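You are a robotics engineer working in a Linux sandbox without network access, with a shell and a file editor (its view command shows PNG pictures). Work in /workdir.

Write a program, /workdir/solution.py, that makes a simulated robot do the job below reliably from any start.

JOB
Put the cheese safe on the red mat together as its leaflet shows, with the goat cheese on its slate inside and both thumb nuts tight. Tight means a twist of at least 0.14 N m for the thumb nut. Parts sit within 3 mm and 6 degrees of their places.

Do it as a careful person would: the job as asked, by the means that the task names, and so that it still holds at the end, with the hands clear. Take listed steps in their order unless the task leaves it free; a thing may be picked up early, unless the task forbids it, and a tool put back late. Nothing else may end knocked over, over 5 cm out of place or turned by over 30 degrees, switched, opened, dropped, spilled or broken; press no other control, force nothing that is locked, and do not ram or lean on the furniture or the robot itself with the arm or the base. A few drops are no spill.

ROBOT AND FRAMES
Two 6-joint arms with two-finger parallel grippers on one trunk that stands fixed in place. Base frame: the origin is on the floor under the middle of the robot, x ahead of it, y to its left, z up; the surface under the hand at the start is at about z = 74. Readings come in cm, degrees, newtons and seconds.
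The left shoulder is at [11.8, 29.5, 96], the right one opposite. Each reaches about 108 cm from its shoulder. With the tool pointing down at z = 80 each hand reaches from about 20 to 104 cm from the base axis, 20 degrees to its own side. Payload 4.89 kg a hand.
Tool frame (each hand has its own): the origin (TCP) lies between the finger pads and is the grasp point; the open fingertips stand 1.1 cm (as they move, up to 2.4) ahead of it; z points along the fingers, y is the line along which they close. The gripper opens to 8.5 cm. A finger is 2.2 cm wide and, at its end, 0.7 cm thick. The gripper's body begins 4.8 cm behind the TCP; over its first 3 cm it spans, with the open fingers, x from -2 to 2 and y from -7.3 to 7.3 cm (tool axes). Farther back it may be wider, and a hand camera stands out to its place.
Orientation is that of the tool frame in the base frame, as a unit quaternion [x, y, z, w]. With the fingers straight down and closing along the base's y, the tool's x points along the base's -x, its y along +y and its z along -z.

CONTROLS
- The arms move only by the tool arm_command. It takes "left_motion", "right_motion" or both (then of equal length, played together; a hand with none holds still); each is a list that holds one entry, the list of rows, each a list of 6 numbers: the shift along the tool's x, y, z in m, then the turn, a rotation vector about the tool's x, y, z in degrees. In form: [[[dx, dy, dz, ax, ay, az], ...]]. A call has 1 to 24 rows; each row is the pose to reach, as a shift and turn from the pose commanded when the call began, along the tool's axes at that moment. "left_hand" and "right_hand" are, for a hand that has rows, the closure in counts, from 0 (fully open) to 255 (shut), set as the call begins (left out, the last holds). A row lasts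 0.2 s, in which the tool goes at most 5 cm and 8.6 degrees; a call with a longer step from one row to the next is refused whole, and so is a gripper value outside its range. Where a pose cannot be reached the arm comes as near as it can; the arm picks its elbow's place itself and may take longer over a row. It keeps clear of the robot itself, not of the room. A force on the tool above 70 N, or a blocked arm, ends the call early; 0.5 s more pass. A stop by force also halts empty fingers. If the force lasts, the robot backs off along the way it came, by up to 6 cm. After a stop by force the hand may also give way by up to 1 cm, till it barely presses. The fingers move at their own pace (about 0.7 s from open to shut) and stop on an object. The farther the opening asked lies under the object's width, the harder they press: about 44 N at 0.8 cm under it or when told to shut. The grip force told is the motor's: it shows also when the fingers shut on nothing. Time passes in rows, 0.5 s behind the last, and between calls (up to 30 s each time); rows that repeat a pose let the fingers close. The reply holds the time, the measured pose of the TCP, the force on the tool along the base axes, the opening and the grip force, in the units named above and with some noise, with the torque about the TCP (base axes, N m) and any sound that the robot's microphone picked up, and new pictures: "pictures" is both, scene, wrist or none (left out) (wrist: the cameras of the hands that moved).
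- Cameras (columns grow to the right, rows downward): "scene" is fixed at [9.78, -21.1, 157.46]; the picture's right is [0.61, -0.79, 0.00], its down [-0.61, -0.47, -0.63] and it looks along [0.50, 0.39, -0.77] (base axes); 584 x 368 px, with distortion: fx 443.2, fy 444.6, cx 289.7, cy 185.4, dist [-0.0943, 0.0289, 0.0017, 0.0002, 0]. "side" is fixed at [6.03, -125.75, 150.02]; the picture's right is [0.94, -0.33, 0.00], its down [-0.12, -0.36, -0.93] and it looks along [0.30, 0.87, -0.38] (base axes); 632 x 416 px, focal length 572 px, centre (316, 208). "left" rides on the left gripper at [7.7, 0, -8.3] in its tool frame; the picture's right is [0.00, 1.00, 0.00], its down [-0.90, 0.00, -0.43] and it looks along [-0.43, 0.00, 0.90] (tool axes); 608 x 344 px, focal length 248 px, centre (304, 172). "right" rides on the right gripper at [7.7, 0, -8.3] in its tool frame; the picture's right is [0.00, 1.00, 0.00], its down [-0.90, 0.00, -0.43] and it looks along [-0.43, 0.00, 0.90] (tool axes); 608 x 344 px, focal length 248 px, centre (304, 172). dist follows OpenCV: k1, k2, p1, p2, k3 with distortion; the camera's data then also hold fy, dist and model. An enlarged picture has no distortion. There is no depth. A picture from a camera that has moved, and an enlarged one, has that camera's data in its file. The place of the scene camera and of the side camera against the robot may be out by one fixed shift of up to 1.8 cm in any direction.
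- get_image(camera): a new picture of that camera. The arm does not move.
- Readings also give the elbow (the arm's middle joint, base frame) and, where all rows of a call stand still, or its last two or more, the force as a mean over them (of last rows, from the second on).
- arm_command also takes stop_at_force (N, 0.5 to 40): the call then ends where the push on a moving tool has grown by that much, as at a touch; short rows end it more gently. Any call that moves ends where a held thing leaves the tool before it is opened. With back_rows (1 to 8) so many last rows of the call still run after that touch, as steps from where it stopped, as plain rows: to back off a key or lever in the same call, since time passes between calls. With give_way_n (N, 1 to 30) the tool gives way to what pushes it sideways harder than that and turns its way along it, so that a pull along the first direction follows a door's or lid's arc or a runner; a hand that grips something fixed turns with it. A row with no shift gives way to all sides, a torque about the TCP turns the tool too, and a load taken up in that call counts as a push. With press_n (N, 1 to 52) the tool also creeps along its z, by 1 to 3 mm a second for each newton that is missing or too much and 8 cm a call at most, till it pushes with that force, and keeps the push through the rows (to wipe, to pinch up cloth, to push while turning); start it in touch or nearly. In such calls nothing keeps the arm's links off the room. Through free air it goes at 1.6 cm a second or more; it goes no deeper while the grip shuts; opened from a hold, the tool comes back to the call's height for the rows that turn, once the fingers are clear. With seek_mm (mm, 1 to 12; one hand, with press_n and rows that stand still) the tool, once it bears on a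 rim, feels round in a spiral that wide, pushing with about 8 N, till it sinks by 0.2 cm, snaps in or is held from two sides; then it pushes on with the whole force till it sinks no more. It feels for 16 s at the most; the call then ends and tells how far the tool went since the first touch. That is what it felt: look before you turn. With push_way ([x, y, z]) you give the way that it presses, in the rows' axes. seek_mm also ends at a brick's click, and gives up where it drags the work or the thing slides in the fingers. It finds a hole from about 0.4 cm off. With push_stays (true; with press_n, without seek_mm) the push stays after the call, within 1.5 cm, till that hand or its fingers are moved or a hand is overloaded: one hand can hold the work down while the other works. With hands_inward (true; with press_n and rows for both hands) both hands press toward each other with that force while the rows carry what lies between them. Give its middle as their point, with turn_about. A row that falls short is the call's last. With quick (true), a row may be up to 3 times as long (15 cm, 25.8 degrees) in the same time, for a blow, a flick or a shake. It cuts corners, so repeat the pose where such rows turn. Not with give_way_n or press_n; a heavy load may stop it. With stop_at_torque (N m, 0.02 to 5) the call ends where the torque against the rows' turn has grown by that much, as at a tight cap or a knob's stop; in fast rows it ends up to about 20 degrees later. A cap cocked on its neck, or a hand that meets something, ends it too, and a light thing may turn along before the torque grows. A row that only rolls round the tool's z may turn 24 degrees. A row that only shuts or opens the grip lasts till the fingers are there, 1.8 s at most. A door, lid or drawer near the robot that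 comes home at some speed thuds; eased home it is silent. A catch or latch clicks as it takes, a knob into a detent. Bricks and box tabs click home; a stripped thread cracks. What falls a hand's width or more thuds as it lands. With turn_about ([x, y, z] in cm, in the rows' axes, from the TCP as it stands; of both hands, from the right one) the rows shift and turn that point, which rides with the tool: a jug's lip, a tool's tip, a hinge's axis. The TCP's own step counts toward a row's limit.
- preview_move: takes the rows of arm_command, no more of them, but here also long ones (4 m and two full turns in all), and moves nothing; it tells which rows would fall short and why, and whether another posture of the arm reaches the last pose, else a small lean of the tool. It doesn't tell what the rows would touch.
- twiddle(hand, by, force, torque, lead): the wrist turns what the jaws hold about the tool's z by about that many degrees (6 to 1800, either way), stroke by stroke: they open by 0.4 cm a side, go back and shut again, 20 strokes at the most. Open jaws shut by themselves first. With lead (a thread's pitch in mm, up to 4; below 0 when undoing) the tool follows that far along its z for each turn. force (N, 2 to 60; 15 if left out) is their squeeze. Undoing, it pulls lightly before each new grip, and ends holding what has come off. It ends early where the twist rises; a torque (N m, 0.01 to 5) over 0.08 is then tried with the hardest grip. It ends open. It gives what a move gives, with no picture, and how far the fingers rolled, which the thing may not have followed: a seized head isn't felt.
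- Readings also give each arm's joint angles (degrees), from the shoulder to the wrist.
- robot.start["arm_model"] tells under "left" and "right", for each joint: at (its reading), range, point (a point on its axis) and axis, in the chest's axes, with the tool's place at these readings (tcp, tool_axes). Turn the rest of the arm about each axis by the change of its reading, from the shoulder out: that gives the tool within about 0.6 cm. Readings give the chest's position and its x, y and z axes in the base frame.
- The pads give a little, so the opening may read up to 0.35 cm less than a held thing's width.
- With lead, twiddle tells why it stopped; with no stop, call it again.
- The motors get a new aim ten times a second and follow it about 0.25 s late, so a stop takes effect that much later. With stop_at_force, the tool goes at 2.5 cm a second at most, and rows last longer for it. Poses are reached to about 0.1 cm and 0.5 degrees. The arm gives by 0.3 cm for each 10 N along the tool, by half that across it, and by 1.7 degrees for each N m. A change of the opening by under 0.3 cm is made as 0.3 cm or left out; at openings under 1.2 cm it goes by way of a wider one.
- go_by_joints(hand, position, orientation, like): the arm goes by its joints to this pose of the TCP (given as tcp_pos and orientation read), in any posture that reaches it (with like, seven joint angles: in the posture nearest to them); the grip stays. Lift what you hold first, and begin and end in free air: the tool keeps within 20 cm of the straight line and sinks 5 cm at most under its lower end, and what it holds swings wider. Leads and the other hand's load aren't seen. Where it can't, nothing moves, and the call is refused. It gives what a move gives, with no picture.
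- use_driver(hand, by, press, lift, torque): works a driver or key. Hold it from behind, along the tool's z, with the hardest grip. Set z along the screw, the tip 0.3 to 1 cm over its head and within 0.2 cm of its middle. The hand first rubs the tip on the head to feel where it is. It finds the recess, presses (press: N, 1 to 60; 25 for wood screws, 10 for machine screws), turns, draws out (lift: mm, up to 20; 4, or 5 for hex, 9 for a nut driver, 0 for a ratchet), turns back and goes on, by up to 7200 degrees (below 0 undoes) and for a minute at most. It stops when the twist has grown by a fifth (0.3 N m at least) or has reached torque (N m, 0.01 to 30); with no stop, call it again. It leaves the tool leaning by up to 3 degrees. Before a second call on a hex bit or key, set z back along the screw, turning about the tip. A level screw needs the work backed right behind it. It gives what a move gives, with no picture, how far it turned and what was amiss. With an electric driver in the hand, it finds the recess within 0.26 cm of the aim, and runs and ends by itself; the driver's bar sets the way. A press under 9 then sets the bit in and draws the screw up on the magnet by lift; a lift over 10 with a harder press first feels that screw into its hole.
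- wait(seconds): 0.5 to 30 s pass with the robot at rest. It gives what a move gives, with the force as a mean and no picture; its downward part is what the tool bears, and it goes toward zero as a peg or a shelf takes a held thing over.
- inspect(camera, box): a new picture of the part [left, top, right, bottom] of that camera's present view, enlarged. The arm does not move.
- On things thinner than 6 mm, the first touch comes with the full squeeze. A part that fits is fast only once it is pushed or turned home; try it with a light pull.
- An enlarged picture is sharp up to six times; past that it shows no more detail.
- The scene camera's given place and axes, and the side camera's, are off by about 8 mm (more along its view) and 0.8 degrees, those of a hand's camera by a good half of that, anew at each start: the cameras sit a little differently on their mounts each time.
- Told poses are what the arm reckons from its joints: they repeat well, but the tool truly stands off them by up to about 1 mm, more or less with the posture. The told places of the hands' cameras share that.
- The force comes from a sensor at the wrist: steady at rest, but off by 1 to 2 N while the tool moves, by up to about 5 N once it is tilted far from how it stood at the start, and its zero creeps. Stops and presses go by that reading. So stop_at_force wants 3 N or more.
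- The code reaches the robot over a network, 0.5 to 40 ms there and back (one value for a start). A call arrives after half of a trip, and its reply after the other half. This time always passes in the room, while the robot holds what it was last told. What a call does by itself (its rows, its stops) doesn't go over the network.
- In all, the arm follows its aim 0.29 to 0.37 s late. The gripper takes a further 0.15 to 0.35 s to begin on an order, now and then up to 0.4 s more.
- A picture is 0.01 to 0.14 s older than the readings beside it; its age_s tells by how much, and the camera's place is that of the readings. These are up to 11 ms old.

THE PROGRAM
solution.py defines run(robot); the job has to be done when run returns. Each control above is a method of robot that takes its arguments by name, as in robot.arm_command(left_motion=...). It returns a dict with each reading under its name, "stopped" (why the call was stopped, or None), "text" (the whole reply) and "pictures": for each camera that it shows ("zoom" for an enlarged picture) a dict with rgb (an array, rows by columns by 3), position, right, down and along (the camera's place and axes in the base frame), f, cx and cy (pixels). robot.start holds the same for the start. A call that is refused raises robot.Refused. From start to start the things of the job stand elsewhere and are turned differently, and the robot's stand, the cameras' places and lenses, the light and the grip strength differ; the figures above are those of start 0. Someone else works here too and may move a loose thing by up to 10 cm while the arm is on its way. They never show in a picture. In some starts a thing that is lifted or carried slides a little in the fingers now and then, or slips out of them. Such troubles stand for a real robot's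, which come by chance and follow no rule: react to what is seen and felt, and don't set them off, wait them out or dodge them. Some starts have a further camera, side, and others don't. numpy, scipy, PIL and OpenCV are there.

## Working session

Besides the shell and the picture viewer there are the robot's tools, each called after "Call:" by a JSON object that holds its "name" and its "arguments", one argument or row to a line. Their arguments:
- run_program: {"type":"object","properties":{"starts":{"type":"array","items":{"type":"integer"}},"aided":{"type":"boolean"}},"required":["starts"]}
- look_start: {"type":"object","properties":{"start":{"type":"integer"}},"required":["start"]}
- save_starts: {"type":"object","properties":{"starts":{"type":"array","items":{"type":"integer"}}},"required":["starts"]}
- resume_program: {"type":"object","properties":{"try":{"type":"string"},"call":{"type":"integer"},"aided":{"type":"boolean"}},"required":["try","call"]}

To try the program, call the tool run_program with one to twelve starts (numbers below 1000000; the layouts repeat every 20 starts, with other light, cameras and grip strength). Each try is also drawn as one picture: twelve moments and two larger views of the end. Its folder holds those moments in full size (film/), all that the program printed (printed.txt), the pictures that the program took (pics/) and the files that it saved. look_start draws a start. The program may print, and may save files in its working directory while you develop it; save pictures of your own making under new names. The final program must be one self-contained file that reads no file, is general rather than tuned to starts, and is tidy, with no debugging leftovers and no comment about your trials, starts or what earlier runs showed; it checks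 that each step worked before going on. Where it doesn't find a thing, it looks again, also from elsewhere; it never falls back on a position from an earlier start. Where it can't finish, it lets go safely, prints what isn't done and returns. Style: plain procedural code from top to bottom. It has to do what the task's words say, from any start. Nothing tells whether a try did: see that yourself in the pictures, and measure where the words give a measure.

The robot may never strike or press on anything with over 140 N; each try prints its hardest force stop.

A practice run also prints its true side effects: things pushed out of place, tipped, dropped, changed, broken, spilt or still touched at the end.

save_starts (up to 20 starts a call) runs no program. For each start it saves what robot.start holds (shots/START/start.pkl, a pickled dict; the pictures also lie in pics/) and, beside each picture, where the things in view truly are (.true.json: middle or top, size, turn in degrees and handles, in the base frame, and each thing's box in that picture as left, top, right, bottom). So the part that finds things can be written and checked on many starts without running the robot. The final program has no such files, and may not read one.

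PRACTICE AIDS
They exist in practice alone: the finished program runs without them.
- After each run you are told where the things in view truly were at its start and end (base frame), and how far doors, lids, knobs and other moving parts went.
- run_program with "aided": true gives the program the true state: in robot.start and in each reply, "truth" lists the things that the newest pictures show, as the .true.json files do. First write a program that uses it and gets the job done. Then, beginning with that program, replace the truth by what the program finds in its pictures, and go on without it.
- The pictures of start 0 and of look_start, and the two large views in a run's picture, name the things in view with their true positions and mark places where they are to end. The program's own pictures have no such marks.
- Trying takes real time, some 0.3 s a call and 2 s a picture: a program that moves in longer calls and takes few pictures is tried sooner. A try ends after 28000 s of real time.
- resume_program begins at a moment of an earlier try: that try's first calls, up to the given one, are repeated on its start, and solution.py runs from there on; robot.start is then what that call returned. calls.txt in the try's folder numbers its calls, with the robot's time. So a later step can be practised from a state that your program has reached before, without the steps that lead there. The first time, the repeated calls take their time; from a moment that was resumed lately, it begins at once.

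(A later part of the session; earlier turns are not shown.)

```bash
cd /workdir; cat src/a_base.py src/b_arm.py
```

```text
"""Puts the cheese safe together: slate, cheese, four gauze panels, roof and two thumb nuts.

Lengths are in cm, angles in degrees, and a pose is a 4 x 4 matrix. A part's origin is the middle of its foot.
"""
from contextlib import suppress
from itertools import product
from types import SimpleNamespace

import cv2
import numpy as np
from numpy.linalg import inv, norm
from scipy.spatial.transform import Rotation


class Setback(Exception):
    """A step went wrong in a way that a fresh look and another try may mend."""


# ---------------------------------------------------------------- poses

def shift(x=0.0, y=0.0, z=0.0):
    pose = np.eye(4)
    pose[:3, 3] = x, y, z
    return pose


def turn(x=0.0, y=0.0, z=0.0):
    pose = np.eye(4)
    pose[:3, :3] = Rotation.from_rotvec([x, y, z], degrees=True).as_matrix()
    return pose


def from_vector(vector):
    return shift(*vector[:3]) @ turn(*vector[3:])


def to_vector(pose):
    return np.r_[pose[:3, 3], Rotation.from_matrix(pose[:3, :3]).as_rotvec(degrees=True)]


def apply(pose, points):
    return np.asarray(points, float) @ pose[:3, :3].T + pose[:3, 3]


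def yaw_of(pose):
    return np.degrees(np.arctan2(pose[1, 0] - pose[0, 1], pose[0, 0] + pose[1, 1]))


def wrap(angle, period=360):
    return (angle + period / 2) % period - period / 2


def apart(one, other):
    return norm(one[:2, 3] - other[:2, 3])


def at_height(pose, z):
    return shift(z=z - pose[2, 3]) @ pose


def upright(pose):
    return shift(*pose[:3, 3]) @ turn(z=yaw_of(pose))


# ---------------------------------------------------------------- the robot

TABLE = 74.0
TRAVEL_HEIGHT = 97.5
DOWN = turn(y=180)
CAMERA = shift(7.7, 0, -8.3) @ turn(y=-25.54) @ turn(z=90)
OPEN = 8.5
HAND_BODY = [(-3.0, 3.0, -4.0, 4.0, -20, -7.8), (-3.9, 6.5, -3.0, 3.0, -20, -9.3), (-6.4, -3.0, -2.0, 2.0, -20, -8.3),
             (6.3, 10.3, -1.6, 1.6, -20, -7.4)]


def tips_ahead(opening):
    """How far the fingertips stand ahead of the TCP."""
    return np.interp(opening, [1.1, 2.5, 4.5, 6.5, 8.5], [2.43, 2.39, 2.18, 1.75, 1.1])


def finger_boxes(opening):
    inner, tip = opening / 2, tips_ahead(opening)
    half = [box(-1.25, 1.25, inner - 0.1, inner + 1.3, -2.0, tip + 0.15),
            box(-2.0, 2.0, inner + 0.1, inner + 3.0, -5.0, tip - 3.6),
            box(-2.0, 2.0, inner + 0.1, 7.3, -9.0, -3.5)]
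    return np.array(half + [moved_box(turn(z=180), b) for b in half])


# ---------------------------------------------------------------- the parts
# An edge sample is a point, the edge's direction and the extents of the two faces that meet there.

def box(x0, x1, y0, y1, z0, z1):
    return np.array([[x0, y0, z0], [x1, y1, z1]], float)


def slab(half_x, half_y, z0, z1):
    return box(-half_x, half_x, -half_y, half_y, z0, z1)


def moved_box(pose, corners):
    return np.sort(apply(pose, corners), axis=0)


def box_edges(corners, most=16):
    size, samples = corners[1] - corners[0], []
    for axis, end_a, end_b in product(range(3), (0, 1), (0, 1)):
        along, a, b = np.roll(np.diag(size), -axis, axis=0)
        count = int(np.clip(size[axis] / 0.2, 2, most))
        for s in (np.arange(count) + 1) / (count + 1) if size[axis] else ():
            point = corners[0] + s * along + end_a * a + end_b * b
            samples.append([point, along / size[axis], a * (1 - 2 * end_a), b * (1 - 2 * end_b)])
    return np.array(samples)


def ring_edges(radius, z, count, x=0.0, y=0.0):
    angles = np.linspace(0, 2 * np.pi, count, endpoint=False)
    out = np.c_[np.cos(angles), np.sin(angles), np.zeros(count)]
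    return np.stack([radius * out + (x, y, z), np.cross((0, 0, 1), out), 0 * out, 0 * out], axis=1)


def make_part(name, solids, edges, **facts):
    solids, edges = np.array(solids), np.vstack(edges)
    return SimpleNamespace(name=name, solids=solids, edges=edges, top=max(solids.max(axis=(0, 1))[2], facts['face']),
                           **facts)


# A tint is a redness, a yellowness and a brightness against the table's white, and the spread of each.
PLAIN = (0.0, 0.0, -0.4), (0.2, 0.25, 0.85)
RED_MAT = (0.76, 0.15, -1.15), (0.22, 0.28, 0.65)
YELLOW_MAT = (0.18, 0.82, -0.42), (0.17, 0.35, 0.6)
WOOD = (0.18, 0.38, -0.26), (0.1, 0.16, 0.4)
BLUE = (-0.2, -0.16, -0.28), (0.13, 0.13, 0.45)
STONE = (-0.03, -0.07, -0.98), (0.1, 0.1, 0.32)
LABEL = (0.0, 0.05, 0.12), (0.2, 0.2, 0.3)
BRASS = (0.16, 1.05, -0.4), (0.3, 0.75, 1.0)

QUARTERS = (0, 90, 180, 270)
POST = 5.45
POST_TOP = 9.8
STUD_TOP = 11.4
ROOF_PLATE = 0.85
CORNERS = [(POST, POST), (-POST, POST), (-POST, -POST), (POST, -POST)]
BASE = slab(6.4, 6.4, 0, 1.2)
POSTS = [moved_box(turn(z=quarter), piece) for quarter in QUARTERS for piece in (
    box(4.8, 6.1, 4.8, 6.1, 1.2, POST_TOP), box(4.3, 4.85, 4.3, 4.85, 1.2, POST_TOP),
    box(4.3, 4.8, 5.65, 6.1, 1.2, POST_TOP), box(5.65, 6.1, 4.3, 4.8, 1.2, POST_TOP))]
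PINS = [moved_box(shift(x, y), slab(0.33, 0.33, POST_TOP, STUD_TOP)) for x, y in CORNERS]

# Of each part: its top's colour and height (face), the turn after which it repeats (0 if round) and the heights at
# which it may rest (feet); its width between the fingers, their gape before, their squeeze and their tips' height.
FRAME = make_part(
    'frame', [BASE] + POSTS + PINS,
    [box_edges(BASE, 24), box_edges(slab(2.86, 2.86, 1.2, 1.2), 6)] + [box_edges(b, 7) for b in POSTS],
    tint=WOOD, face=1.2, period=90)
SLATE = make_part(
    'slate', [slab(2.8, 2.8, 0.1, 1.3)], [box_edges(slab(2.8, 2.8, 0.1, 1.3), 20)],
    tint=STONE, face=1.3, period=90, feet=(0, 1.0), width=5.6, gape=7.0, squeeze=1.0, tips=0.3)
CHEESE = make_part(
    'cheese', [slab(1.7, 1.7, 0, 2.8)], [ring_edges(radius, 2.8, 36) for radius in (1.85, 2.02, 2.38)],
    tint=LABEL, face=2.8, period=0, feet=(0, 2.1), width=4.75, gape=6.4, squeeze=0.3, tips=0.5)
PANEL = make_part(
    'panel', [slab(4.75, 0.35, 0.14, 8.36), slab(4.61, 0.21, 0, 8.5)],
    [box_edges(slab(4.75, 0.35, 0.14, 8.36), 20), box_edges(slab(4.61, 0.21, 8.5, 8.5), 6)]
    + [box_edges(box(-3.55, 3.55, y, y, 1.05, 7.45), 4) for y in (-0.35, 0.35)],
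    tint=BLUE, face=8.4, period=180, feet=(0.5, 1.2), width=0.7, gape=2.6, squeeze=0.7, tips=6.0)
ROOF = make_part(
    'roof', [slab(6.4, 6.4, 0, ROOF_PLATE), slab(1.3, 1.3, ROOF_PLATE, 3.2)],
    [box_edges(slab(6.4, 6.4, 0, ROOF_PLATE), 24)] + [ring_edges(0.34, ROOF_PLATE, 12, x, y) for x, y in CORNERS],
    tint=BLUE, face=ROOF_PLATE, period=90, feet=(0, POST_TOP, STUD_TOP), width=2.6, gape=4.6, squeeze=1.2, tips=1.25)
NUT = make_part(
    'thumb nut', [slab(0.75, 0.75, 0, 1.39), slab(1.0, 0.38, 0, 1.39), slab(0.38, 1.0, 0, 1.39)],
    [ring_edges(0.9, 1.6, 32), ring_edges(1.07, 1.4, 32), ring_edges(1.07, 0.48, 32)],
    tint=BRASS, face=1.5, period=0, feet=(0, POST_TOP + ROOF_PLATE), width=2.16, gape=3.8, squeeze=1.0, tips=0.35)
STUD_TIP = make_part('stud tip', [slab(0.1, 0.1, -0.5, 0)], [ring_edges(0.2, 0, 32)], face=0, period=0)

# The leaflet's steps, with each part's seat on the frame. The brass studs are on the posts (+, +) and (-, -).
STEPS = ([(SLATE, shift(z=0.8)), (CHEESE, shift(z=2.1))]
         + [(PANEL, turn(z=quarter) @ shift(0, 5.25, 1.2)) for quarter in QUARTERS]
         + [(ROOF, shift(z=POST_TOP))]
         + [(NUT, shift(x, y, POST_TOP + ROOF_PLATE)) for x, y in CORNERS[::2]])


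# ---------------------------------------------------------------- moving an arm

def new_hand(robot, name):
    hand = SimpleNamespace(robot=robot, name=name, side=1 if name == 'left' else -1, drift=np.zeros(3),
                           mount=np.eye(4), lens=robot.start['pictures'][name], white=None, table=TABLE, part=None,
                           grip=None, source=None)
    note(hand, robot.start)
    return hand


def note(hand, reply):
    """Takes over the hand's readings."""
    hand.tool = shift(*(reply[hand.name + '_tcp_pos'] + hand.drift))
    hand.tool[:3, :3] = Rotation.from_quat(reply[hand.name + '_orientation']).as_matrix()
    hand.opening = reply[hand.name + '_opening']
    hand.reply = reply
    return reply


def arm_plane(hand, tool):
    """The heading of the plane in which the arm folds at this pose, and the reach that it has to spare."""
    x, y, z = apply(tool, (0, 0, -24.2)) - (6, 42 * hand.side, 96)
    distance = max(np.hypot(x, y), 14)
    heading = np.degrees(np.arctan2(y, x) + hand.side * np.arcsin(13.3 / distance))
    return heading, 81.7 - np.hypot(np.sqrt(distance ** 2 - 13.3 ** 2) - 10, z)


def spare_reach(hand, tool):
    return arm_plane(hand, tool)[1]


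def within_reach(hand, tool):
    toward = np.r_[(6, 42 * hand.side) - tool[:2, 3], 0]
    while spare_reach(hand, tool) < 0.8:
        tool = shift(*(0.25 * toward / norm(toward))) @ tool
    return tool


def wrist_roll(hand, tool):
    return wrap(yaw_of(tool @ DOWN) - arm_plane(hand, tool)[0])


def play(hand, poses, **options):
    rows = [to_vector(inv(hand.tool) @ pose) / (100, 100, 100, 1, 1, 1) for pose in poses]
    reply = note(hand, hand.robot.arm_command(**{hand.name + '_motion': [np.array(rows).tolist()]}, **options))
    if hand.part and hand.opening < hand.part.width - 0.22:
        name, hand.part = hand.part.name, None
        raise Setback(f'the {name} slipped out of the fingers')
    return reply


def line(hand, goal, step):
    """Poses on the straight way to the goal. The wrist never rolls through the end of its range."""
    start = hand.tool
    yaw0, yaw1 = (arm_plane(hand, pose)[0] + wrist_roll(hand, pose) for pose in (start, goal))
    lean = to_vector(inv(turn(z=-yaw0) @ start) @ turn(z=-yaw1) @ goal)[3:]
    way = goal[:3, 3] - start[:3, 3]
    count = int(max(norm(way) / step, (abs(yaw1 - yaw0) + norm(lean)) / 8)) + 1
    poses = []
    for s in np.arange(1, count + 1) / count:
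        poses.append(turn(z=s * (yaw1 - yaw0)) @ start @ turn(*(s * lean)))
        poses[-1][:3, 3] = start[:3, 3] + s * way
    return poses


def move(hand, goal, step=4.0, **options):
    """Moves straight to the goal. Tells whether it got there without being stopped."""
    for _ in range(12):
        poses = line(hand, goal, step)
        last = len(poses) <= 21
        if play(hand, poses + [goal] * 2 if last else poses[:20], **options)['stopped']:
            return False
        if last:
            return norm(hand.tool[:3, 3] - goal[:3, 3]) < 0.6
    return False


def travel(hand, goal):
    """Goes to the goal over the top of everything on the table, and feels its way down."""
    low = goal[2, 3] < TRAVEL_HEIGHT - 0.5
    if apart(hand.tool, goal) > 1.5 or norm(to_vector(inv(hand.tool) @ goal)[3:]) > 10:
        rise(hand)
        if low:
            move(hand, within_reach(hand, at_height(goal, TRAVEL_HEIGHT)))
    if not (move(hand, goal, 0.5, stop_at_force=6.0) if low else move(hand, goal)):
        raise Setback(f'the {hand.name} hand was stopped on its way')


def rise(hand):
    for z, step in ((min(hand.tool[2, 3] + 1.5, 94), 0.5), (94, 2.5), (TRAVEL_HEIGHT, 2.5)):
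        if hand.tool[2, 3] < z - 0.5:
            move(hand, within_reach(hand, at_height(hand.tool, z)), step)


def settle(hand, goal, points, within):
    """Lands on the goal again and again until the points (tool axes) are that near their places, seen from above."""
    for attempt in range(16):
        miss = apply(goal, points) - apply(hand.tool, points)
        if norm(miss[:, :2], axis=1).max() < within * (1 + attempt / 10) and abs(miss[:, 2].mean()) < 0.15:
            return
        angle = 2.4 * attempt
        aside = shift(0.3 * np.cos(angle), 0.3 * np.sin(angle), 0.4) @ goal @ turn(np.sin(angle), np.cos(angle), 1.5)
        play(hand, [aside, aside, goal, goal, goal])


def lower(hand, z, step, force=4.0):
    """Goes straight down to that height, or until it touches. Tells whether it got there."""
    return move(hand, at_height(hand.tool, z), step, stop_at_force=force)


def set_fingers(hand, opening):
    counts = int(np.clip(round((OPEN - opening) * 30), 0, 255))
    play(hand, [hand.tool] * 6, **{hand.name + '_hand': counts})


def park(hand):
    place = shift(38, 48 * hand.side, 106) @ DOWN
    if apart(hand.tool, place) > 1:
        travel(hand, place)
```

```bash
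cd /workdir; cat src/c_see.py src/d_find.py
```

```text
# ---------------------------------------------------------------- measuring in pictures

def look(hand, points=None):
    """A picture of the hand's camera; with points, an enlarged one of the region that they span."""
    if points is None:
        reply = hand.robot.get_image(camera=hand.name)
        picture = reply['pictures'][hand.name]
    else:
        height, width = hand.lens['rgb'].shape[:2]
        spots = project(hand.lens, apply(inv(hand.tool @ CAMERA @ hand.mount), points))
        half = np.clip(np.ptp(spots, axis=0) / 2 + 4, (width / 12, height / 12), (width / 2, height / 2))
        middle = np.clip((spots.min(0) + spots.max(0)) / 2, half, (width, height) - half)
        reply = hand.robot.inspect(camera=hand.name, box=[int(v) for v in (*(middle - half), *(middle + half))])
        picture = reply['pictures']['zoom']
    told = shift(*picture['position'])
    told[:3, :3] = Rotation.from_matrix(np.c_[picture['right'], picture['down'], picture['along']]).as_matrix()
    tool = told @ inv(CAMERA)
    hand.drift += tool[:3, 3] - hand.tool[:3, 3]
    hand.tool = tool
    return SimpleNamespace(lens=picture, told=told, pose=told @ hand.mount, tool=tool,
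                           image=cv2.GaussianBlur(picture['rgb'].astype(np.float32), (0, 0), 0.7),
                           blinds=[(tool, finger_boxes(hand.opening))])


def project(lens, points):
    """Pixels of points that are given in the camera's axes."""
    return lens['f'] * points[..., :2] / np.maximum(points[..., 2:], 0.5) + (lens['cx'], lens['cy'])


def sample(image, spots):
    spots = (spots - 0.5).astype(np.float32)
    return cv2.remap(image, spots[..., 0], spots[..., 1], cv2.INTER_CUBIC, borderMode=cv2.BORDER_REPLICATE)


def in_sight(view, points, blinds=(), margin=3):
    """Which points lie in the picture with none of the blinds, each a pose and its boxes, in front of them."""
    spots = project(view.lens, apply(inv(view.pose), points))
    seen = ((spots > margin) & (spots < np.array(view.image.shape[1::-1]) - margin)).all(axis=1)
    for pose, boxes in [*view.blinds, *blinds]:
        local = apply(inv(pose), points)[:, None]
        ray = apply(inv(pose), view.pose[:3, 3]) - local + 1e-9
        near, far = (boxes[:, 0] + 0.012 - local) / ray, (boxes[:, 1] - 0.012 - local) / ray
        enter, leave = np.minimum(near, far).max(axis=2), np.maximum(near, far).min(axis=2)
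        seen &= ~((leave > np.maximum(enter, 0)) & (enter < 1)).any(axis=1)
    return seen


def visible_edges(view, part, pose, blinds=()):
    """The part's edge points that show clearly, their pixels and normals, and the pixels to a cm there."""
    edges = part.edges[in_sight(view, apply(pose, part.edges[:, 0]), [(pose, part.solids), *blinds])]
    to_camera = inv(view.pose) @ pose
    spots, ahead, beyond_a, beyond_b = (project(view.lens, apply(to_camera, edges[:, 0] + offset))
                                        for offset in (0, 0.01 * edges[:, 1], edges[:, 2], edges[:, 3]))
    normals = (ahead - spots)[:, ::-1] * (1, -1) / (norm(ahead - spots, axis=1, keepdims=True) + 1e-9)
    clear = np.ones(len(edges), bool)
    to_eye = inv(to_camera)[:3, 3] - edges[:, 0]
    for beyond, inward in ((beyond_a, edges[:, 3]), (beyond_b, edges[:, 2])):
        faces_us = (inward * to_eye).sum(axis=1) < 0
        clear &= ~(faces_us & (abs(((beyond - spots) * normals).sum(axis=1)) < 3))
    scale = view.lens['f'] / apply(to_camera, edges[:, 0])[:, 2]
    return edges[clear, 0], spots[clear], normals[clear], scale[clear]


def match_edges(view, part, pose, span, blinds):
    """Pairs each visible edge point with the best edge in the picture within span (cm) across it."""
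    points, spots, normals, scale = visible_edges(view, part, pose, blinds)
    if len(points) < 5:
        return None
    reach = np.maximum(span * scale, 1.5)
    steps = np.arange(-np.ceil(reach.max()) - 2, np.ceil(reach.max()) + 2.1, 0.5)
    across = spots[:, None] + steps[:, None] * normals[:, None]
    profile = sum(sample(view.image, across + k * normals[:, None, ::-1] * (1, -1)) for k in (-1.5, 0, 1.5)) / 3
    slope, steps = norm(profile[:, 2:] - profile[:, :-2], axis=2), steps[2:-2]
    before, here, after = slope[:, :-2], slope[:, 1:-1], slope[:, 2:]
    peaks = here * ((here >= before) & (here > after) & (abs(steps) <= reach[:, None]))
    best = np.arange(len(points)), (peaks * np.exp(-(steps / reach[:, None]) ** 2)).argmax(axis=1)
    bend = np.minimum(before[best] - 2 * here[best] + after[best], -1e-6)
    offset = steps[best[1]] + np.clip(0.25 * (before[best] - after[best]) / bend, -0.5, 0.5)
    return SimpleNamespace(view=view, points=points, spots=spots + offset[:, None] * normals, normals=normals,
                           scale=scale, weight=np.clip((peaks[best] - 3) / 12, 0, 1))


def edge_errors(match, camera, pose):
    spots = project(match.view.lens, apply(inv(camera) @ pose, match.points))
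    return ((spots - match.spots) * match.normals).sum(axis=1) / match.scale


def solve(matches, errors_of, values, slack, span):
    """Robust least squares. The values are expected at zero, give or take their slack."""
    trust = np.concatenate([m.weight * 30 / max(len(m.points), 100) / (0.015 ** 2 + (0.4 / m.scale) ** 2)
                            for m in matches])
    prior = np.diag(1 / np.square(slack))
    errors = errors_of(values)
    slopes = np.array([errors_of(values + 1e-4 * unit) - errors for unit in np.eye(len(values))]).T / 1e-4
    change = np.zeros(len(values))
    for _ in range(6):
        weighted = slopes.T * trust / (1 + ((errors + slopes @ change) / (0.35 * span)) ** 2)
        change = -np.linalg.solve(weighted @ slopes + prior, weighted @ errors + prior @ values)
    return values + change


def fit(views, part, guess, slack, blinds=(), spans=(0.35, 0.2, 0.1, 0.06, 0.06)):
    """Lays the part's edges on those in the pictures. Gives its pose, the share of edges found, and the matches."""
    values = np.zeros(6)
    for span in spans:
        matches = [match_edges(view, part, guess @ from_vector(values), span, blinds) for view in views]
        matches = [match for match in matches if match]
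        if not matches:
            return guess, 0.0, []
        values = solve(matches, lambda v: np.concatenate(
            [edge_errors(m, m.view.pose, guess @ from_vector(v)) for m in matches]), values, slack, span)
    pose = guess @ from_vector(values)
    found = [(m.weight > 0.15) & (abs(edge_errors(m, m.view.pose, pose)) < 0.03 + 0.5 / m.scale) for m in matches]
    return pose, np.concatenate(found).mean(), matches


def edge_field(image, blur):
    """For each pixel, how clearly an edge runs near it, times the cosine and sine of twice its normal's angle."""
    dx, dy = (cv2.Sobel(image, cv2.CV_32F, *order, scale=1 / 8) for order in ((1, 0), (0, 1)))
    field = np.dstack([(dx * dx - dy * dy).sum(axis=2), 2 * (dx * dy).sum(axis=2)])
    return cv2.GaussianBlur(field / ((dx * dx + dy * dy).sum(axis=2, keepdims=True) + 50), (0, 0), blur)


def seek(view, part, guess, radius, swing, blinds=(), step=0.2, axis=2):
    """Tries turns of the guess about one of its axes, with shifts across it. Gives the pose whose edges fit best."""
    pixels = step * view.lens['f'] / max(apply(inv(view.pose), guess[:3, 3])[2], 5)
    field = edge_field(view.image, max(0.5 * pixels, 0.6)) @ (1, 1j)
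    ticks = step * np.arange(-round(radius / step), round(radius / step) + 1)
    offsets = np.insert([pair for pair in product(ticks, ticks) if norm(pair) < radius + 0.01], axis, 0, axis=1)
    stride = np.degrees(1.5 * step / abs(part.edges[:, 0]).max())
    turns = int(swing / stride + 0.5)
    best = -1.0, guess
    for angle in stride * np.arange(-turns, turns + 1):
        pose = guess @ turn(*(angle * np.eye(3)[axis]))
        points, _, normals, _ = visible_edges(view, part, pose, blinds)
        if len(points) < 5:
            continue
        few = slice(None, None, len(points) // 200 + 1)
        spots = project(view.lens, apply(inv(view.pose) @ pose, points[few] + offsets[:, None])).astype(int)
        seen = field[spots[..., 1].clip(0, field.shape[0] - 1), spots[..., 0].clip(0, field.shape[1] - 1)]
        scores = (seen * (normals[few, 0] - 1j * normals[few, 1]) ** 2).real.mean(axis=1)
        if scores.max() > best[0]:
            best = scores.max(), pose @ shift(*offsets[scores.argmax()])
    return best[1]


def locate(views, part, guess, radius, swing, slack, blinds=(), axis=2):
    """Measures a part that is near the guess. Gives its pose and the share of its edges found."""
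    slack = slack if part.period else (*slack[:5], 0.01)
    swing = swing if part.period or axis != 2 else 0
    starts = guess, seek(views[0], part, guess, radius, swing, blinds, 0.1, axis)
    results = [fit(views, part, start, slack, blinds, (0.2, 0.1, 0.06, 0.06)) for start in starts]
    pose, share, matches = max(results, key=lambda result: result[1])
    return pose, share if sum(len(match.points) for match in matches) > 24 else 0.0


def outline(part, pose, margin=0.0):
    """The corners of a box round the part."""
    low, high = part.edges[:, 0].min(axis=0) - margin, part.edges[:, 0].max(axis=0) + margin
    return apply(pose, list(product(*zip(low, high))))


def eye_pose(target, distance, yaw, slant):
    """The tool's pose from which the camera looks at the target, slanting away from straight down."""
    camera = shift(*target) @ turn(z=yaw) @ turn(y=-slant) @ DOWN @ shift(z=-distance) @ turn(z=90)
    return camera @ inv(CAMERA)


# ---------------------------------------------------------------- finding things on the table

CELL = 0.25
PLAN = np.stack(np.meshgrid(np.arange(22, 100, CELL), np.arange(-62, 52, CELL), indexing='ij'), axis=-1)


def table_white(view):
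    pixels = view.image[::4, ::4].reshape(-1, 3)
    low, high = np.percentile(pixels.min(axis=1), (75, 95))
    return np.median(pixels[(pixels.min(axis=1) >= low) & (pixels.min(axis=1) <= high)], axis=0)


def off_tint(image, white, tint):
    """How far each pixel is from a tint, in units of the tint's spread."""
    red, green, blue = np.log(np.maximum(image, 3) / white).transpose(2, 0, 1)
    return norm((np.dstack([red - green, green - blue, green]) - tint[0]) / tint[1], axis=2)


def likeness(view, tint):
    return np.float32(np.exp(-0.5 * off_tint(view.image, table_white(view), tint) ** 4))


def rim_of(part):
    """The edge samples round the part's top."""
    return part.edges[(abs(part.edges[:, 0, 2] - part.face) < 0.15) & (part.edges[:, 1, 2] == 0)]


def shows_tint(hand, view, part, pose):
    spots = project(view.lens, apply(inv(view.pose) @ pose, [rim_of(part)[:, 0] * (0.7, 0.7, 1)]))
    return np.median(off_tint(sample(view.image, spots), hand.white, part.tint)) < 3


def uncovered(view, blinds=(), margin=0.0):
    """Marks the pixels that none of the blinds covers."""
    mask = np.pad(np.ones(np.subtract(view.image.shape[:2], 4), np.float32), 2)
    for pose, boxes in [*view.blinds, *blinds]:
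        for low, high in boxes:
            corners = apply(inv(view.pose) @ pose, list(product(*zip(low - margin, high + margin))))
            cv2.fillConvexPoly(mask, cv2.convexHull(project(view.lens, corners).astype(np.int32)), 0)
    return mask


def cut_below(boxes, z):
    return np.maximum(boxes[boxes[:, 1, 2] > z], (-np.inf, -np.inf, z))


def from_above(view, image, z, stride=1):
    """Lays the picture on the plan of the table, as if all that it shows were at the height z."""
    plan = PLAN[::stride, ::stride]
    return sample(image, project(view.lens, apply(inv(view.pose), np.dstack([plan, np.full(plan.shape[:2], z)]))))


def likely_places(views, part, foot, blinds=()):
    """Where the part may stand, by the outline and colour of its top. Gives scores and poses, the best first."""
    total, weight = 0, 0.7
    blinds = [(pose, cut_below(boxes, foot + part.face - pose[2, 3])) for pose, boxes in blinds]
    for view in views:
        image, colour, seen = (from_above(view, layer, foot + part.face) for layer in (
            view.image, likeness(view, part.tint), uncovered(view, blinds, 0.3)))
        total += seen[..., None] * np.dstack([edge_field(image, 0.8), colour])
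        weight += seen[..., None]
    rim = rim_of(part)
    reach = norm(rim[:, 0, :2], axis=1).max()
    half, yaws, scores = int(reach / CELL) + 2, np.arange(0, part.period or 1, np.degrees(0.3 / reach)), []
    for yaw in yaws:
        points, along = (apply(turn(z=yaw), rim[:, k])[:, :2] for k in (0, 1))
        kernels = np.zeros((3, 2 * half + 1, 2 * half + 1), np.float32)
        values = along[:, 0] ** 2 - along[:, 1] ** 2, -2 * along[:, 0] * along[:, 1], 1
        for kernel, value, size in zip(kernels, values, (1, 1, 0.7)):
            np.add.at(kernel, tuple(np.rint(size * points / CELL).astype(int).T + half), value / np.float32(len(rim)))
        straight, slanted, colour = (cv2.filter2D(layer, -1, kernel)
                                     for layer, kernel in zip(cv2.split(total / weight), kernels))
        scores.append((straight + slanted) * colour)
    best = np.max(scores, axis=0)
    peaks = zip(*np.nonzero((best == cv2.dilate(best, np.ones((13, 13)))) & (best > 0.03)))
    return sorted(((best[at], shift(*PLAN[at], foot) @ turn(z=yaws[np.argmax([s[at] for s in scores])]))
                   for at in peaks), key=lambda place: -place[0])


def clutter(views):
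    """Points on the top of the other things on the table: of the space in which every view sees a strange colour."""
    masks = []
    for view in views:
        usual = np.max([likeness(view, tint) for tint in (PLAIN, RED_MAT, YELLOW_MAT, WOOD, BLUE)], axis=0)
        strange = cv2.dilate(cv2.erode(np.float32(usual < 0.5), np.ones((5, 5))), np.ones((7, 7)))
        masks.append(np.dstack([strange, 1 - strange]) * uncovered(view)[..., None])
    solid, top = True, TABLE
    for z in TABLE + np.arange(1, 16):
        strange, usual = cv2.split(sum(from_above(view, mask, z, 2) for view, mask in zip(views, masks)))
        solid = solid & (strange > 0.5) & (usual < 0.5)
        top = top + solid
    return np.dstack([PLAN[::2, ::2], top])[top > TABLE + 1]
```

```bash
cd /workdir; cat src/e_steps.py
```

```text
# ---------------------------------------------------------------- surveying

def frame_model(fitted):
    """The part by which the frame is best seen once these parts are on it, and its seat."""
    return next(((part, seat) for part, seat in fitted if part is ROOF), (FRAME, np.eye(4)))


def built(job, but=None, more=()):
    """The frame and what is on it, as blinds."""
    return [(job.frame @ seat, part.solids) for part, seat in [(FRAME, np.eye(4)), *job.done, *more] if part is not but]


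def photograph_table(job):
    """Pictures of the whole table from both hands, each time from other places."""
    sway, views = (0, 0, 1, -1)[job.surveys % 4], []
    job.surveys += 1
    for hand in job.hands:
        park(hand)
    for hand in job.hands:
        for x in (50, 66, 82):
            target = x - 5 * abs(sway), (17 + 7 * sway) * hand.side - 3, TABLE
            travel(hand, within_reach(hand, eye_pose(target, 41, 20 * sway, 12)))
            views.append(look(hand))
        hand.white = np.median([table_white(view) for view in views[-3:]], axis=0)
        park(hand)
    return views


def loose_places(job, views, part):
    """Where loose parts of this kind seem to be, the likeliest first. A nut on a stud never counts as loose."""
    places, taken = [], [job.frame @ seat for other, seat in (STEPS if part is NUT else job.done) if other is part]
    for foot in part.feet:
        for score, pose in likely_places(views, part, TABLE + foot, built(job)):
            if (abs((inv(job.frame) @ pose)[:2, 3]).max() < 6.4) == (foot > 0.5):
                known = any(other is part and apart(pose, place) < 1 for other, place in job.loose or ())
                places.append((score * 1.5 ** known * 0.7 ** sum(apart(pose, m) < 1.5 for m in job.misses), pose))
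    found = []
    for score, pose in sorted(places, key=lambda place: -place[0]):
        if score > 0.08 and all(apart(pose, other) > 2 for other in taken + found):
            found.append(pose)
    return found


def survey(job):
    """Finds the frame, the parts that are still loose, and whatever else stands on the table."""
    follow_frame(job, choose_hand(job, job.frame))
    views, loose = photograph_table(job), []
    for part in (SLATE, CHEESE, PANEL, ROOF, NUT):
        count = sum(other is part for other, _ in STEPS[len(job.done):])
        loose += [(part, pose) for pose in (loose_places(job, views, part)[:count] if count else ())]
    job.clutter, job.loose = clutter(views), loose


# ---------------------------------------------------------------- the frame and the cameras

def calibrate(job, hand):
    """Finds how the hand's camera sits on its mount, by looking at the frame from all round. Gives the views."""
    matches, heading = [], arm_plane(hand, job.frame @ DOWN)[0]
    for index, roll in enumerate(np.linspace(-140, 140, 7)):
        distance, slant = ((25, 25.5), (33, 12))[index % 2]
        tool = within_reach(hand, eye_pose(job.frame[:3, 3] + (0, 0, 6), distance, heading + roll, slant))
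        (move if index else travel)(hand, tool)
        view = look(hand, outline(FRAME, job.frame, 1.5))
        starts = [seek(view, FRAME, shift(z=z) @ job.frame, 2.5, 6, step=0.25) for z in (-1.2, -0.4, 0.4, 1.2)]
        _, share, found = max((fit([view], FRAME, start, (1, 1, 1, 0.5, 0.5, 8)) for start in starts),
                              key=lambda result: result[1])
        matches += found if share > 0.7 else []
        if index > len(matches) + 1:
            raise Setback('the frame is not where it seemed to be')
    values, guess = np.zeros(12), at_height(job.frame, TABLE)
    for span in (1, 0.3, 0.1, 0.06):
        values = solve(matches, lambda v: np.concatenate(
            [edge_errors(m, m.view.told @ from_vector(v[6:]), guess @ from_vector(v[:6])) for m in matches]),
            values, (2, 2, 0.05, 0.1, 0.1, 10) + (0.5,) * 6, span)
    job.frame, hand.mount = guess @ from_vector(values[:6]), from_vector(values[6:])
    hand.table = job.frame[2, 3]
    for match in matches:
        match.view.pose = match.view.told @ hand.mount
    park(hand)
    return [match.view for match in matches]


def turn_to_studs(job, views):
    """Turns the frame's axes to suit STEPS: brass studs on the first diagonal, and the dowel (-, +) the far one."""
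    yellowness = np.zeros(4)
    for view, (index, (x, y)) in product(views, enumerate(CORNERS)):
        pin = apply(inv(view.pose) @ job.frame, [[(x, y, z) for z in np.linspace(10.3, 11.3, 6)]])
        _, green, blue = sample(view.image, project(view.lens, pin))[0].T + 10
        yellowness[index] += np.median(np.log(green / blue))
    first = int(yellowness[1::2].sum() > yellowness[::2].sum())
    job.frame = max((job.frame @ turn(z=quarter) for quarter in QUARTERS[first::2]),
                    key=lambda pose: apply(pose, (-POST, POST, 0))[0])
    print('studs', yellowness / len(views), to_vector(job.frame))


def find_frame(job):
    places = likely_places(photograph_table(job), FRAME, TABLE)
    if not places:
        raise Setback('the frame is not to be seen')
    job.frame = max(places, key=lambda place: place[0] * 0.5 ** sum(apart(place[1], m) < 2 for m in job.misses))[1]
    job.misses.append(job.frame)
    for hand in job.hands:
        views = calibrate(job, hand)
    job.misses.clear()
    turn_to_studs(job, views)


def measure_frame(job, hand, views, more=(), far=False):
    """Renews the frame's pose as this hand sees it. Tells whether the frame was recognised."""
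    model, seat = frame_model([*job.done, *more])
    blinds = built(job, model, more) + ([(views[0].tool @ hand.grip, hand.part.solids)] if hand.part else [])
    guess = at_height(upright(job.frame), hand.table) @ seat
    if far:
        guess = seek(views[0], model, guess, 11, 44, blinds, 0.3)
    pose, share = locate(views, model, guess, 0.8, 3, (1, 1, 0.03, 0.06, 0.06, 8), blinds)
    found = share > (0.7 if far else 0.58)
    if found:
        job.frame = pose @ inv(seat)
    return found


def follow_frame(job, hand):
    """Looks whether the frame has been shifted or turned, and takes note of it."""
    heading = arm_plane(hand, job.frame @ DOWN)[0]
    travel(hand, within_reach(hand, eye_pose(job.frame[:3, 3] + (0, 0, 6), 33, heading, 12)))
    views = [look(hand)]
    if not measure_frame(job, hand, views):
        measure_frame(job, hand, views, far=True)


# ---------------------------------------------------------------- gripping

def grip_of(part, yaw=0, lean=0):
    """The tool's pose on the part. It leans about the line along which the fingers close."""
    return shift(z=part.tips + tips_ahead(part.width)) @ turn(z=yaw) @ turn(y=lean) @ DOWN


def top_points(blinds):
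    return np.vstack([apply(pose, list(product(*(np.linspace(a, b, int((b - a) / 0.5) + 2)
                                                 for a, b in zip(low[:2], high[:2])), high[2:])))
                      for pose, boxes in blinds for low, high in boxes])


def clearance(tool, opening, obstacles):
    """The least gap between the hand and the tops of the obstacles; below zero if it would come down on them."""
    boxes = np.vstack([finger_boxes(opening), [box(*limits) for limits in HAND_BODY]])
    points = apply(inv(tool), obstacles[norm(obstacles[:, :2] - tool[:2, 3], axis=1) < 16])[:, None]
    beside = np.maximum(boxes[:, 0, :2] - points[..., :2], points[..., :2] - boxes[:, 1, :2]).max(axis=2)
    return np.maximum(beside, points[..., 2] - boxes[:, 1, 2]).min(initial=3.0)


def choose_grip(job, hand, part, pose, lean, others):
    """The tool's pose on the part that keeps the hand clearest of other things and lets its camera see the part."""
    beyond = norm(job.clutter[:, :2] - pose[:2, 3], axis=1) > part.width / 2 + 0.8
    obstacles = np.vstack([job.clutter[beyond], top_points(others)])

    def merit(grip):
        tool = pose @ grip
        roll = abs(wrist_roll(hand, tool))
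        view = SimpleNamespace(lens=hand.lens, image=hand.lens['rgb'], pose=shift(z=4) @ tool @ CAMERA, blinds=others)
        tried = sum(apart(tool, miss) < 1.5 and abs(wrap(yaw_of(tool @ inv(miss)))) < 25 for miss in job.misses)
        return (min(clearance(tool, part.gape, obstacles), 2.0) + in_sight(view, apply(pose, part.edges[:, 0])).mean()
                - 0.6 * (roll / 150) ** 3 - 100 * (roll > 160) - 1.5 * tried)

    grip = max((grip_of(part, yaw, lean) for yaw in range(0, 360, part.period or 10)), key=merit)
    print('grip', part.name, hand.name, to_vector(pose)[[0, 1, 2, 5]], 'roll', round(wrist_roll(hand, pose @ grip)),
          'clear', round(clearance(pose @ grip, part.gape, obstacles), 2), 'lean', lean)
    return grip


def choose_hand(job, *places):
    """The hand that reaches these places best. The other one makes way."""
    hand = max(job.hands, key=lambda h: min(spare_reach(h, at_height(p @ DOWN, TRAVEL_HEIGHT)) for p in places))
    for other in job.hands:
        if other is not hand:
            park(other)
    return hand


def choose_hold(job, hand, part, seat):
    """The part's turn on its seat and the hand's lean on it: none, unless the arm is too short for a far panel."""
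    def merit(hold):
        turned, lean = hold
        tool = shift(z=10) @ job.frame @ turned @ grip_of(part, 0, lean)
        return 500 * min(spare_reach(hand, tool), 0.9) - 20 * abs(lean) - abs(wrist_roll(hand, tool))

    return max(product([seat @ turn(z=yaw) for yaw in range(0, 360, part.period or 90)],
                       range(-32, 33, 4) if part is PANEL else [0]), key=merit)


def reach_for(job, hand, part, pose, lean=0, height_slack=0.08):
    """Brings the open fingers down round the part, measuring it on the way."""
    others = built(job) + [(place, other.solids) for other, place in job.loose]
    others = [(place, boxes) for place, boxes in others if boxes is not part.solids or apart(place, pose) > 1]
    grip = choose_grip(job, hand, part, pose, lean, others)
    job.misses.append(pose @ grip)
    pose = shift(z=hand.table - TABLE) @ pose
    set_fingers(hand, part.gape)
    for height in (min(12.0, 95 - (pose @ grip)[2, 3]), part.top - part.tips + 1.0):
        travel(hand, within_reach(hand, shift(z=height) @ pose @ grip))
        pose, share = locate([look(hand, outline(part, pose, 1.5))], part, pose, 1.2, 6,
                             (1, 1, height_slack, 1, 1, 8), others)
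        pose = upright(pose)
        if share < 0.6:
            raise Setback(f'the {part.name} is not where it seemed to be')
    goal = pose @ grip
    settle(hand, shift(z=height) @ goal, [(1, 0, 2), (-1, 0, 2)], 0.06)
    if not lower(hand, goal[2, 3], 0.4) and hand.tool[2, 3] > goal[2, 3] + 0.25:
        raise Setback(f'the hand met something on its way down to the {part.name}')
    job.misses.pop()


def pick(job, hand, part, pose, lean):
    reach_for(job, hand, part, pose, lean)
    set_fingers(hand, part.width - part.squeeze)
    if abs(hand.opening - part.width) > 0.2:
        set_fingers(hand, part.gape)
        raise Setback(f'the fingers did not close on the {part.name}')
    hand.part, hand.grip = part, inv(grip_of(part, 0, lean))
    hand.source = hand.tool @ hand.grip
    rise(hand)


def measure_grip(job, hand, views):
    """Renews the part's pose in the fingers, where it may have slid or swung; the roof may also turn on its knob."""
    tool, on_knob = views[0].tool, hand.part is ROOF
    slack = 0.4, 0.04, 0.3, 0.3, 4, 6 if on_knob else 0.3
    pose, share = max((locate(views, hand.part, tool @ hand.grip, 1.8, 8, slack, built(job), axis)
                       for axis in ((1, 2) if on_knob else (1,))), key=lambda result: result[1])
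    print('in hand', to_vector(grip_of(hand.part, 0) @ inv(tool) @ pose), round(share, 2))
    if share < 0.6:
        raise Setback(f'the {hand.part.name} is askew in the fingers')
    hand.grip = inv(tool) @ pose


def release(hand):
    """Lets go in two stages, so that the fingers still guide the part as it settles."""
    part, hand.part = hand.part, None
    set_fingers(hand, part.width + 0.35)
    set_fingers(hand, part.gape)


def put_back(hand):
    """Sets what the hand holds down where it was picked up."""
    goal = hand.source @ inv(hand.grip)
    travel(hand, shift(z=4) @ goal)
    for aside in (0, 0.15, -0.15, 0):
        settle(hand, shift(z=2) @ goal @ shift(y=aside), outline(hand.part, hand.grip)[::2], 0.06)
        lower(hand, goal[2, 3] - 0.3, 0.2)
        if hand.tool[2, 3] < goal[2, 3] + 0.3:
            break
    release(hand)
    rise(hand)


# ---------------------------------------------------------------- putting parts on the frame

def over_seat(job, hand, seat, height):
    """The tool's pose that holds the part at this height over its seat."""
    return job.frame @ shift(z=height) @ seat @ inv(hand.grip)


def height_over(job, hand, seat):
    return (inv(job.frame @ seat) @ hand.tool @ hand.grip)[2, 3]


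def take_sight(job, hand, seat, closeup):
    """Measures the part in the fingers and the frame. The close-up spans the given points about the seat."""
    views = [look(hand), look(hand, apply(job.frame @ seat, closeup))]
    measure_grip(job, hand, views)
    if not measure_frame(job, hand, views):
        raise Setback('the frame is not where it was')


def line_up(job, hand, seat, height, within):
    goal, points = over_seat(job, hand, seat, height), outline(hand.part, hand.grip)[::2]
    move(hand, goal, 1.0)
    settle(hand, goal, points if hand.part.period else hand.grip[None, :3, 3], within)


def lower_to(job, hand, seat, height, step, force=4.0):
    arrived = lower(hand, hand.tool[2, 3] - height_over(job, hand, seat) + height, step, force)
    print('lowered', arrived, to_vector(inv(job.frame @ seat) @ hand.tool @ hand.grip))
    return arrived


def is_home(job, hand, seat, limit):
    """Whether the part is down on its seat. It may be lower than reckoned, if it has slid."""
    if height_over(job, hand, seat) > limit:
        with suppress(Setback):
            measure_grip(job, hand, [look(hand)])
    return height_over(job, hand, seat) < limit


def put_inside(job, hand, seat):
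    """Lowers the slate or the cheese between the posts."""
    travel(hand, over_seat(job, hand, seat, 13.3 - seat[2, 3]))
    take_sight(job, hand, seat, outline(FRAME, inv(seat)))
    travel(hand, over_seat(job, hand, seat, 2.0))
    take_sight(job, hand, seat, [(-6.5, -4, 0), (-6.5, 4, 0), (2, 0, 4)])
    line_up(job, hand, seat, 1.0, 0.04)
    lower_to(job, hand, seat, -0.3, 0.08)
    return is_home(job, hand, seat, 0.33)


def put_panel(job, hand, seat):
    travel(hand, within_reach(hand, over_seat(job, hand, seat, 11.5)))
    take_sight(job, hand, seat, [(-6.5, -1.5, 8.6), (-6.5, 1.5, 8.6), (-3, 0, 17.8)])
    line_up(job, hand, seat, 10.0, 0.04)
    if lower_to(job, hand, seat, 9.1, 0.3) and lower_to(job, hand, seat, 7.9, 0.1):
        if lower_to(job, hand, seat, 0.5, 0.4, 8):
            lower_to(job, hand, seat, -0.3, 0.08)
    return is_home(job, hand, seat, 2.0)


def put_roof(job, hand, seat):
    travel(hand, over_seat(job, hand, seat, 3.5) @ shift(x=-3.3))
    take_sight(job, hand, seat, [(-6.8, -7, 0), (-6.8, 7, 0), (-1.5, -6.8, 4.4), (-1.5, 6.8, 4.4)])
    move(hand, over_seat(job, hand, seat, 3.3), 1.0)
    line_up(job, hand, seat, 2.2, 0.04)
    lower_to(job, hand, seat, -0.3, 0.1)
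    return is_home(job, hand, seat, 0.5)


def put_nut(job, hand, seat):
    """Holds the nut just over the stud's tip, so well centred that it takes the thread without jolting the cheese."""
    travel(hand, within_reach(hand, over_seat(job, hand, seat, 4.0)))
    take_sight(job, hand, seat, [(-1.5, -1.5, 0), (-1.5, 1.5, 0), (1.5, 0, 5.6)])
    move(hand, over_seat(job, hand, seat, 2.8), 1.0)
    view = look(hand, apply(job.frame @ seat, [(-0.8, -1.3, 0.7), (-0.8, 1.3, 0.7), (1.3, 0, 4.4)]))
    measure_grip(job, hand, [view])
    guess = job.frame @ at_height(seat, STUD_TOP)
    tip, share = locate([view], STUD_TIP, guess, 0.3, 0, (0.2, 0.2, 0.02, 0.01, 0.01, 0.01))
    print('tip', (tip - guess)[:3, 3], share)
    if share < 0.7:
        return False
    job.frame = shift(*(tip - guess)[:3, 3]) @ job.frame
    line_up(job, hand, seat, 1.05, 0.025)
    measure_grip(job, hand, [look(hand, outline(NUT, hand.tool @ hand.grip, 0.5))])
    off = to_vector(inv(job.frame @ seat) @ hand.tool @ hand.grip)
    print('over stud', off)
    return norm(off[:2]) < 0.08 and off[2] < 1.3


def sits(job, hand, part, seat, highest):
    """Whether the part is on its seat, no higher than that, as seen from two sides."""
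    rise(hand)
    for yaw in (0, 40):
        views = []
        for aside in (-7, 7):
            eye = eye_pose(job.frame[:3, 3] + (0, 0, 9), 23, yaw_of(hand.tool @ DOWN) + yaw * (aside < 0), 25.5)
            travel(hand, within_reach(hand, eye @ shift(y=aside)))
            views.append(look(hand, outline(FRAME, job.frame, 2.0)))
        if measure_frame(job, hand, views, [(part, seat)]):
            pose, share = max((locate(views, part, job.frame @ seat @ shift(z=z), 0.4, 3, (0.15, 0.15, 0.3, 0.7, 0.7, 2),
                                      built(job)) for z in np.arange(0, highest, 0.3)), key=lambda result: result[1])
            off = to_vector(inv(job.frame @ seat @ shift(z=part.top / 2)) @ pose @ shift(z=part.top / 2))
            print('sits', part.name, off, round(share, 2))
            in_place = norm(off[:2]) < (0.4 if part is NUT else 0.25) and -0.25 < off[2] < highest and norm(off[3:]) < 4
            if share > 0.55 and in_place and any(shows_tint(hand, view, part, pose) for view in views):
                return True
    return False


def fetch_and_put(job, part, seat):
    """Gives the hand that did it. A part that lies on the frame is taken before any other."""
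    loose = [item for item in job.loose if item[0] is part]
    if not loose:
        raise Setback(f'no {part.name} is to be seen')
    _, pose = item = min(loose, key=lambda item: item[1][2, 3] < TABLE + 0.7)
    job.loose = [other for other in job.loose if other is not item]
    hand = choose_hand(job, pose, job.frame @ seat)
    seat, lean = choose_hold(job, hand, part, seat)
    pick(job, hand, part, pose, lean)
    put = {PANEL.name: put_panel, ROOF.name: put_roof, NUT.name: put_nut}.get(part.name, put_inside)
    if not any(put(job, hand, seat) for _ in range(5)):
        raise Setback(f'the {part.name} does not go into its place')
    release(hand)
    return hand


def twiddle(hand, **options):
    """Tells whether the twist rose to the torque that was asked for."""
    reply = note(hand, hand.robot.twiddle(hand=hand.name, **options))
    print('twiddle', options, reply['stopped'], reply['fingers rolled'], reply['strokes'], to_vector(hand.tool @ DOWN))
    return 'torque asked' in (reply['stopped'] or '')


def tighten(job, seat):
    """Runs a nut down its stud with light strokes, then turns it tight, asking for less only if the fingers slip."""
    hand = choose_hand(job, job.frame @ seat)
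    reach_for(job, hand, NUT, at_height(job.frame, TABLE) @ seat @ shift(z=0.4), height_slack=0.3)
    tight = (any(twiddle(hand, by=1800, force=15, torque=0.06, lead=1.0) for _ in range(5))
             and any(twiddle(hand, by=200, torque=torque) for torque in (0.2, 0.2, 0.18, 0.18, 0.16, 0.16)))
    set_fingers(hand, NUT.gape)
    follow_frame(job, hand)
    if not (tight and sits(job, hand, NUT, seat, 0.25)):
        raise Setback('a thumb nut is not tight')


def install(job, part, seat):
    """Puts a part on its seat, unless an earlier try has left it there, and sees that it sits."""
    highest = 0.8 if part is NUT else 0.25
    if job.setbacks and sits(job, choose_hand(job, job.frame @ seat), part, seat, highest):
        job.loose = [item for item in job.loose if item[0] is not part or apart(item[1], job.frame @ seat) > 2]
    elif not sits(job, fetch_and_put(job, part, seat), part, seat, highest):
        raise Setback(f'the {part.name} does not sit in its place')
    if part is NUT:
        tighten(job, seat)
    job.done.append((part, seat))


# ---------------------------------------------------------------- the job

def free_hands(job):
    for hand in job.hands:
        with suppress(Setback):
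            if hand.part:
                put_back(hand)
        if hand.part:
            release(hand)
        with suppress(Setback):
            park(hand)


def persist(job, step, *arguments):
    """Does a step. After a setback it frees the hands, surveys the table again and starts the step over."""
    job.setbacks = 0
    while job.setbacks < 8:
        try:
            if job.setbacks and job.loose is not None:
                survey(job)
            return step(job, *arguments)
        except Setback as setback:
            print('Setback:', setback)
            job.setbacks += 1
            free_hands(job)
    raise Setback('eight tries at one step failed')


def run(robot):
    job = SimpleNamespace(hands=[new_hand(robot, name) for name in ('left', 'right')], frame=None, loose=None,
                          clutter=None, done=[], misses=[], surveys=0, setbacks=0)
    try:
        persist(job, find_frame)
        persist(job, survey)
        for part, seat in STEPS:
            persist(job, install, part, seat)
        print('The cheese safe is together and both thumb nuts are tight.')
    except (Setback, robot.Refused) as reason:
        print(f'Not finished: {reason}. Still to be fitted:', ', '.join(part.name for part, _ in STEPS[len(job.done):]))
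    free_hands(job)
```

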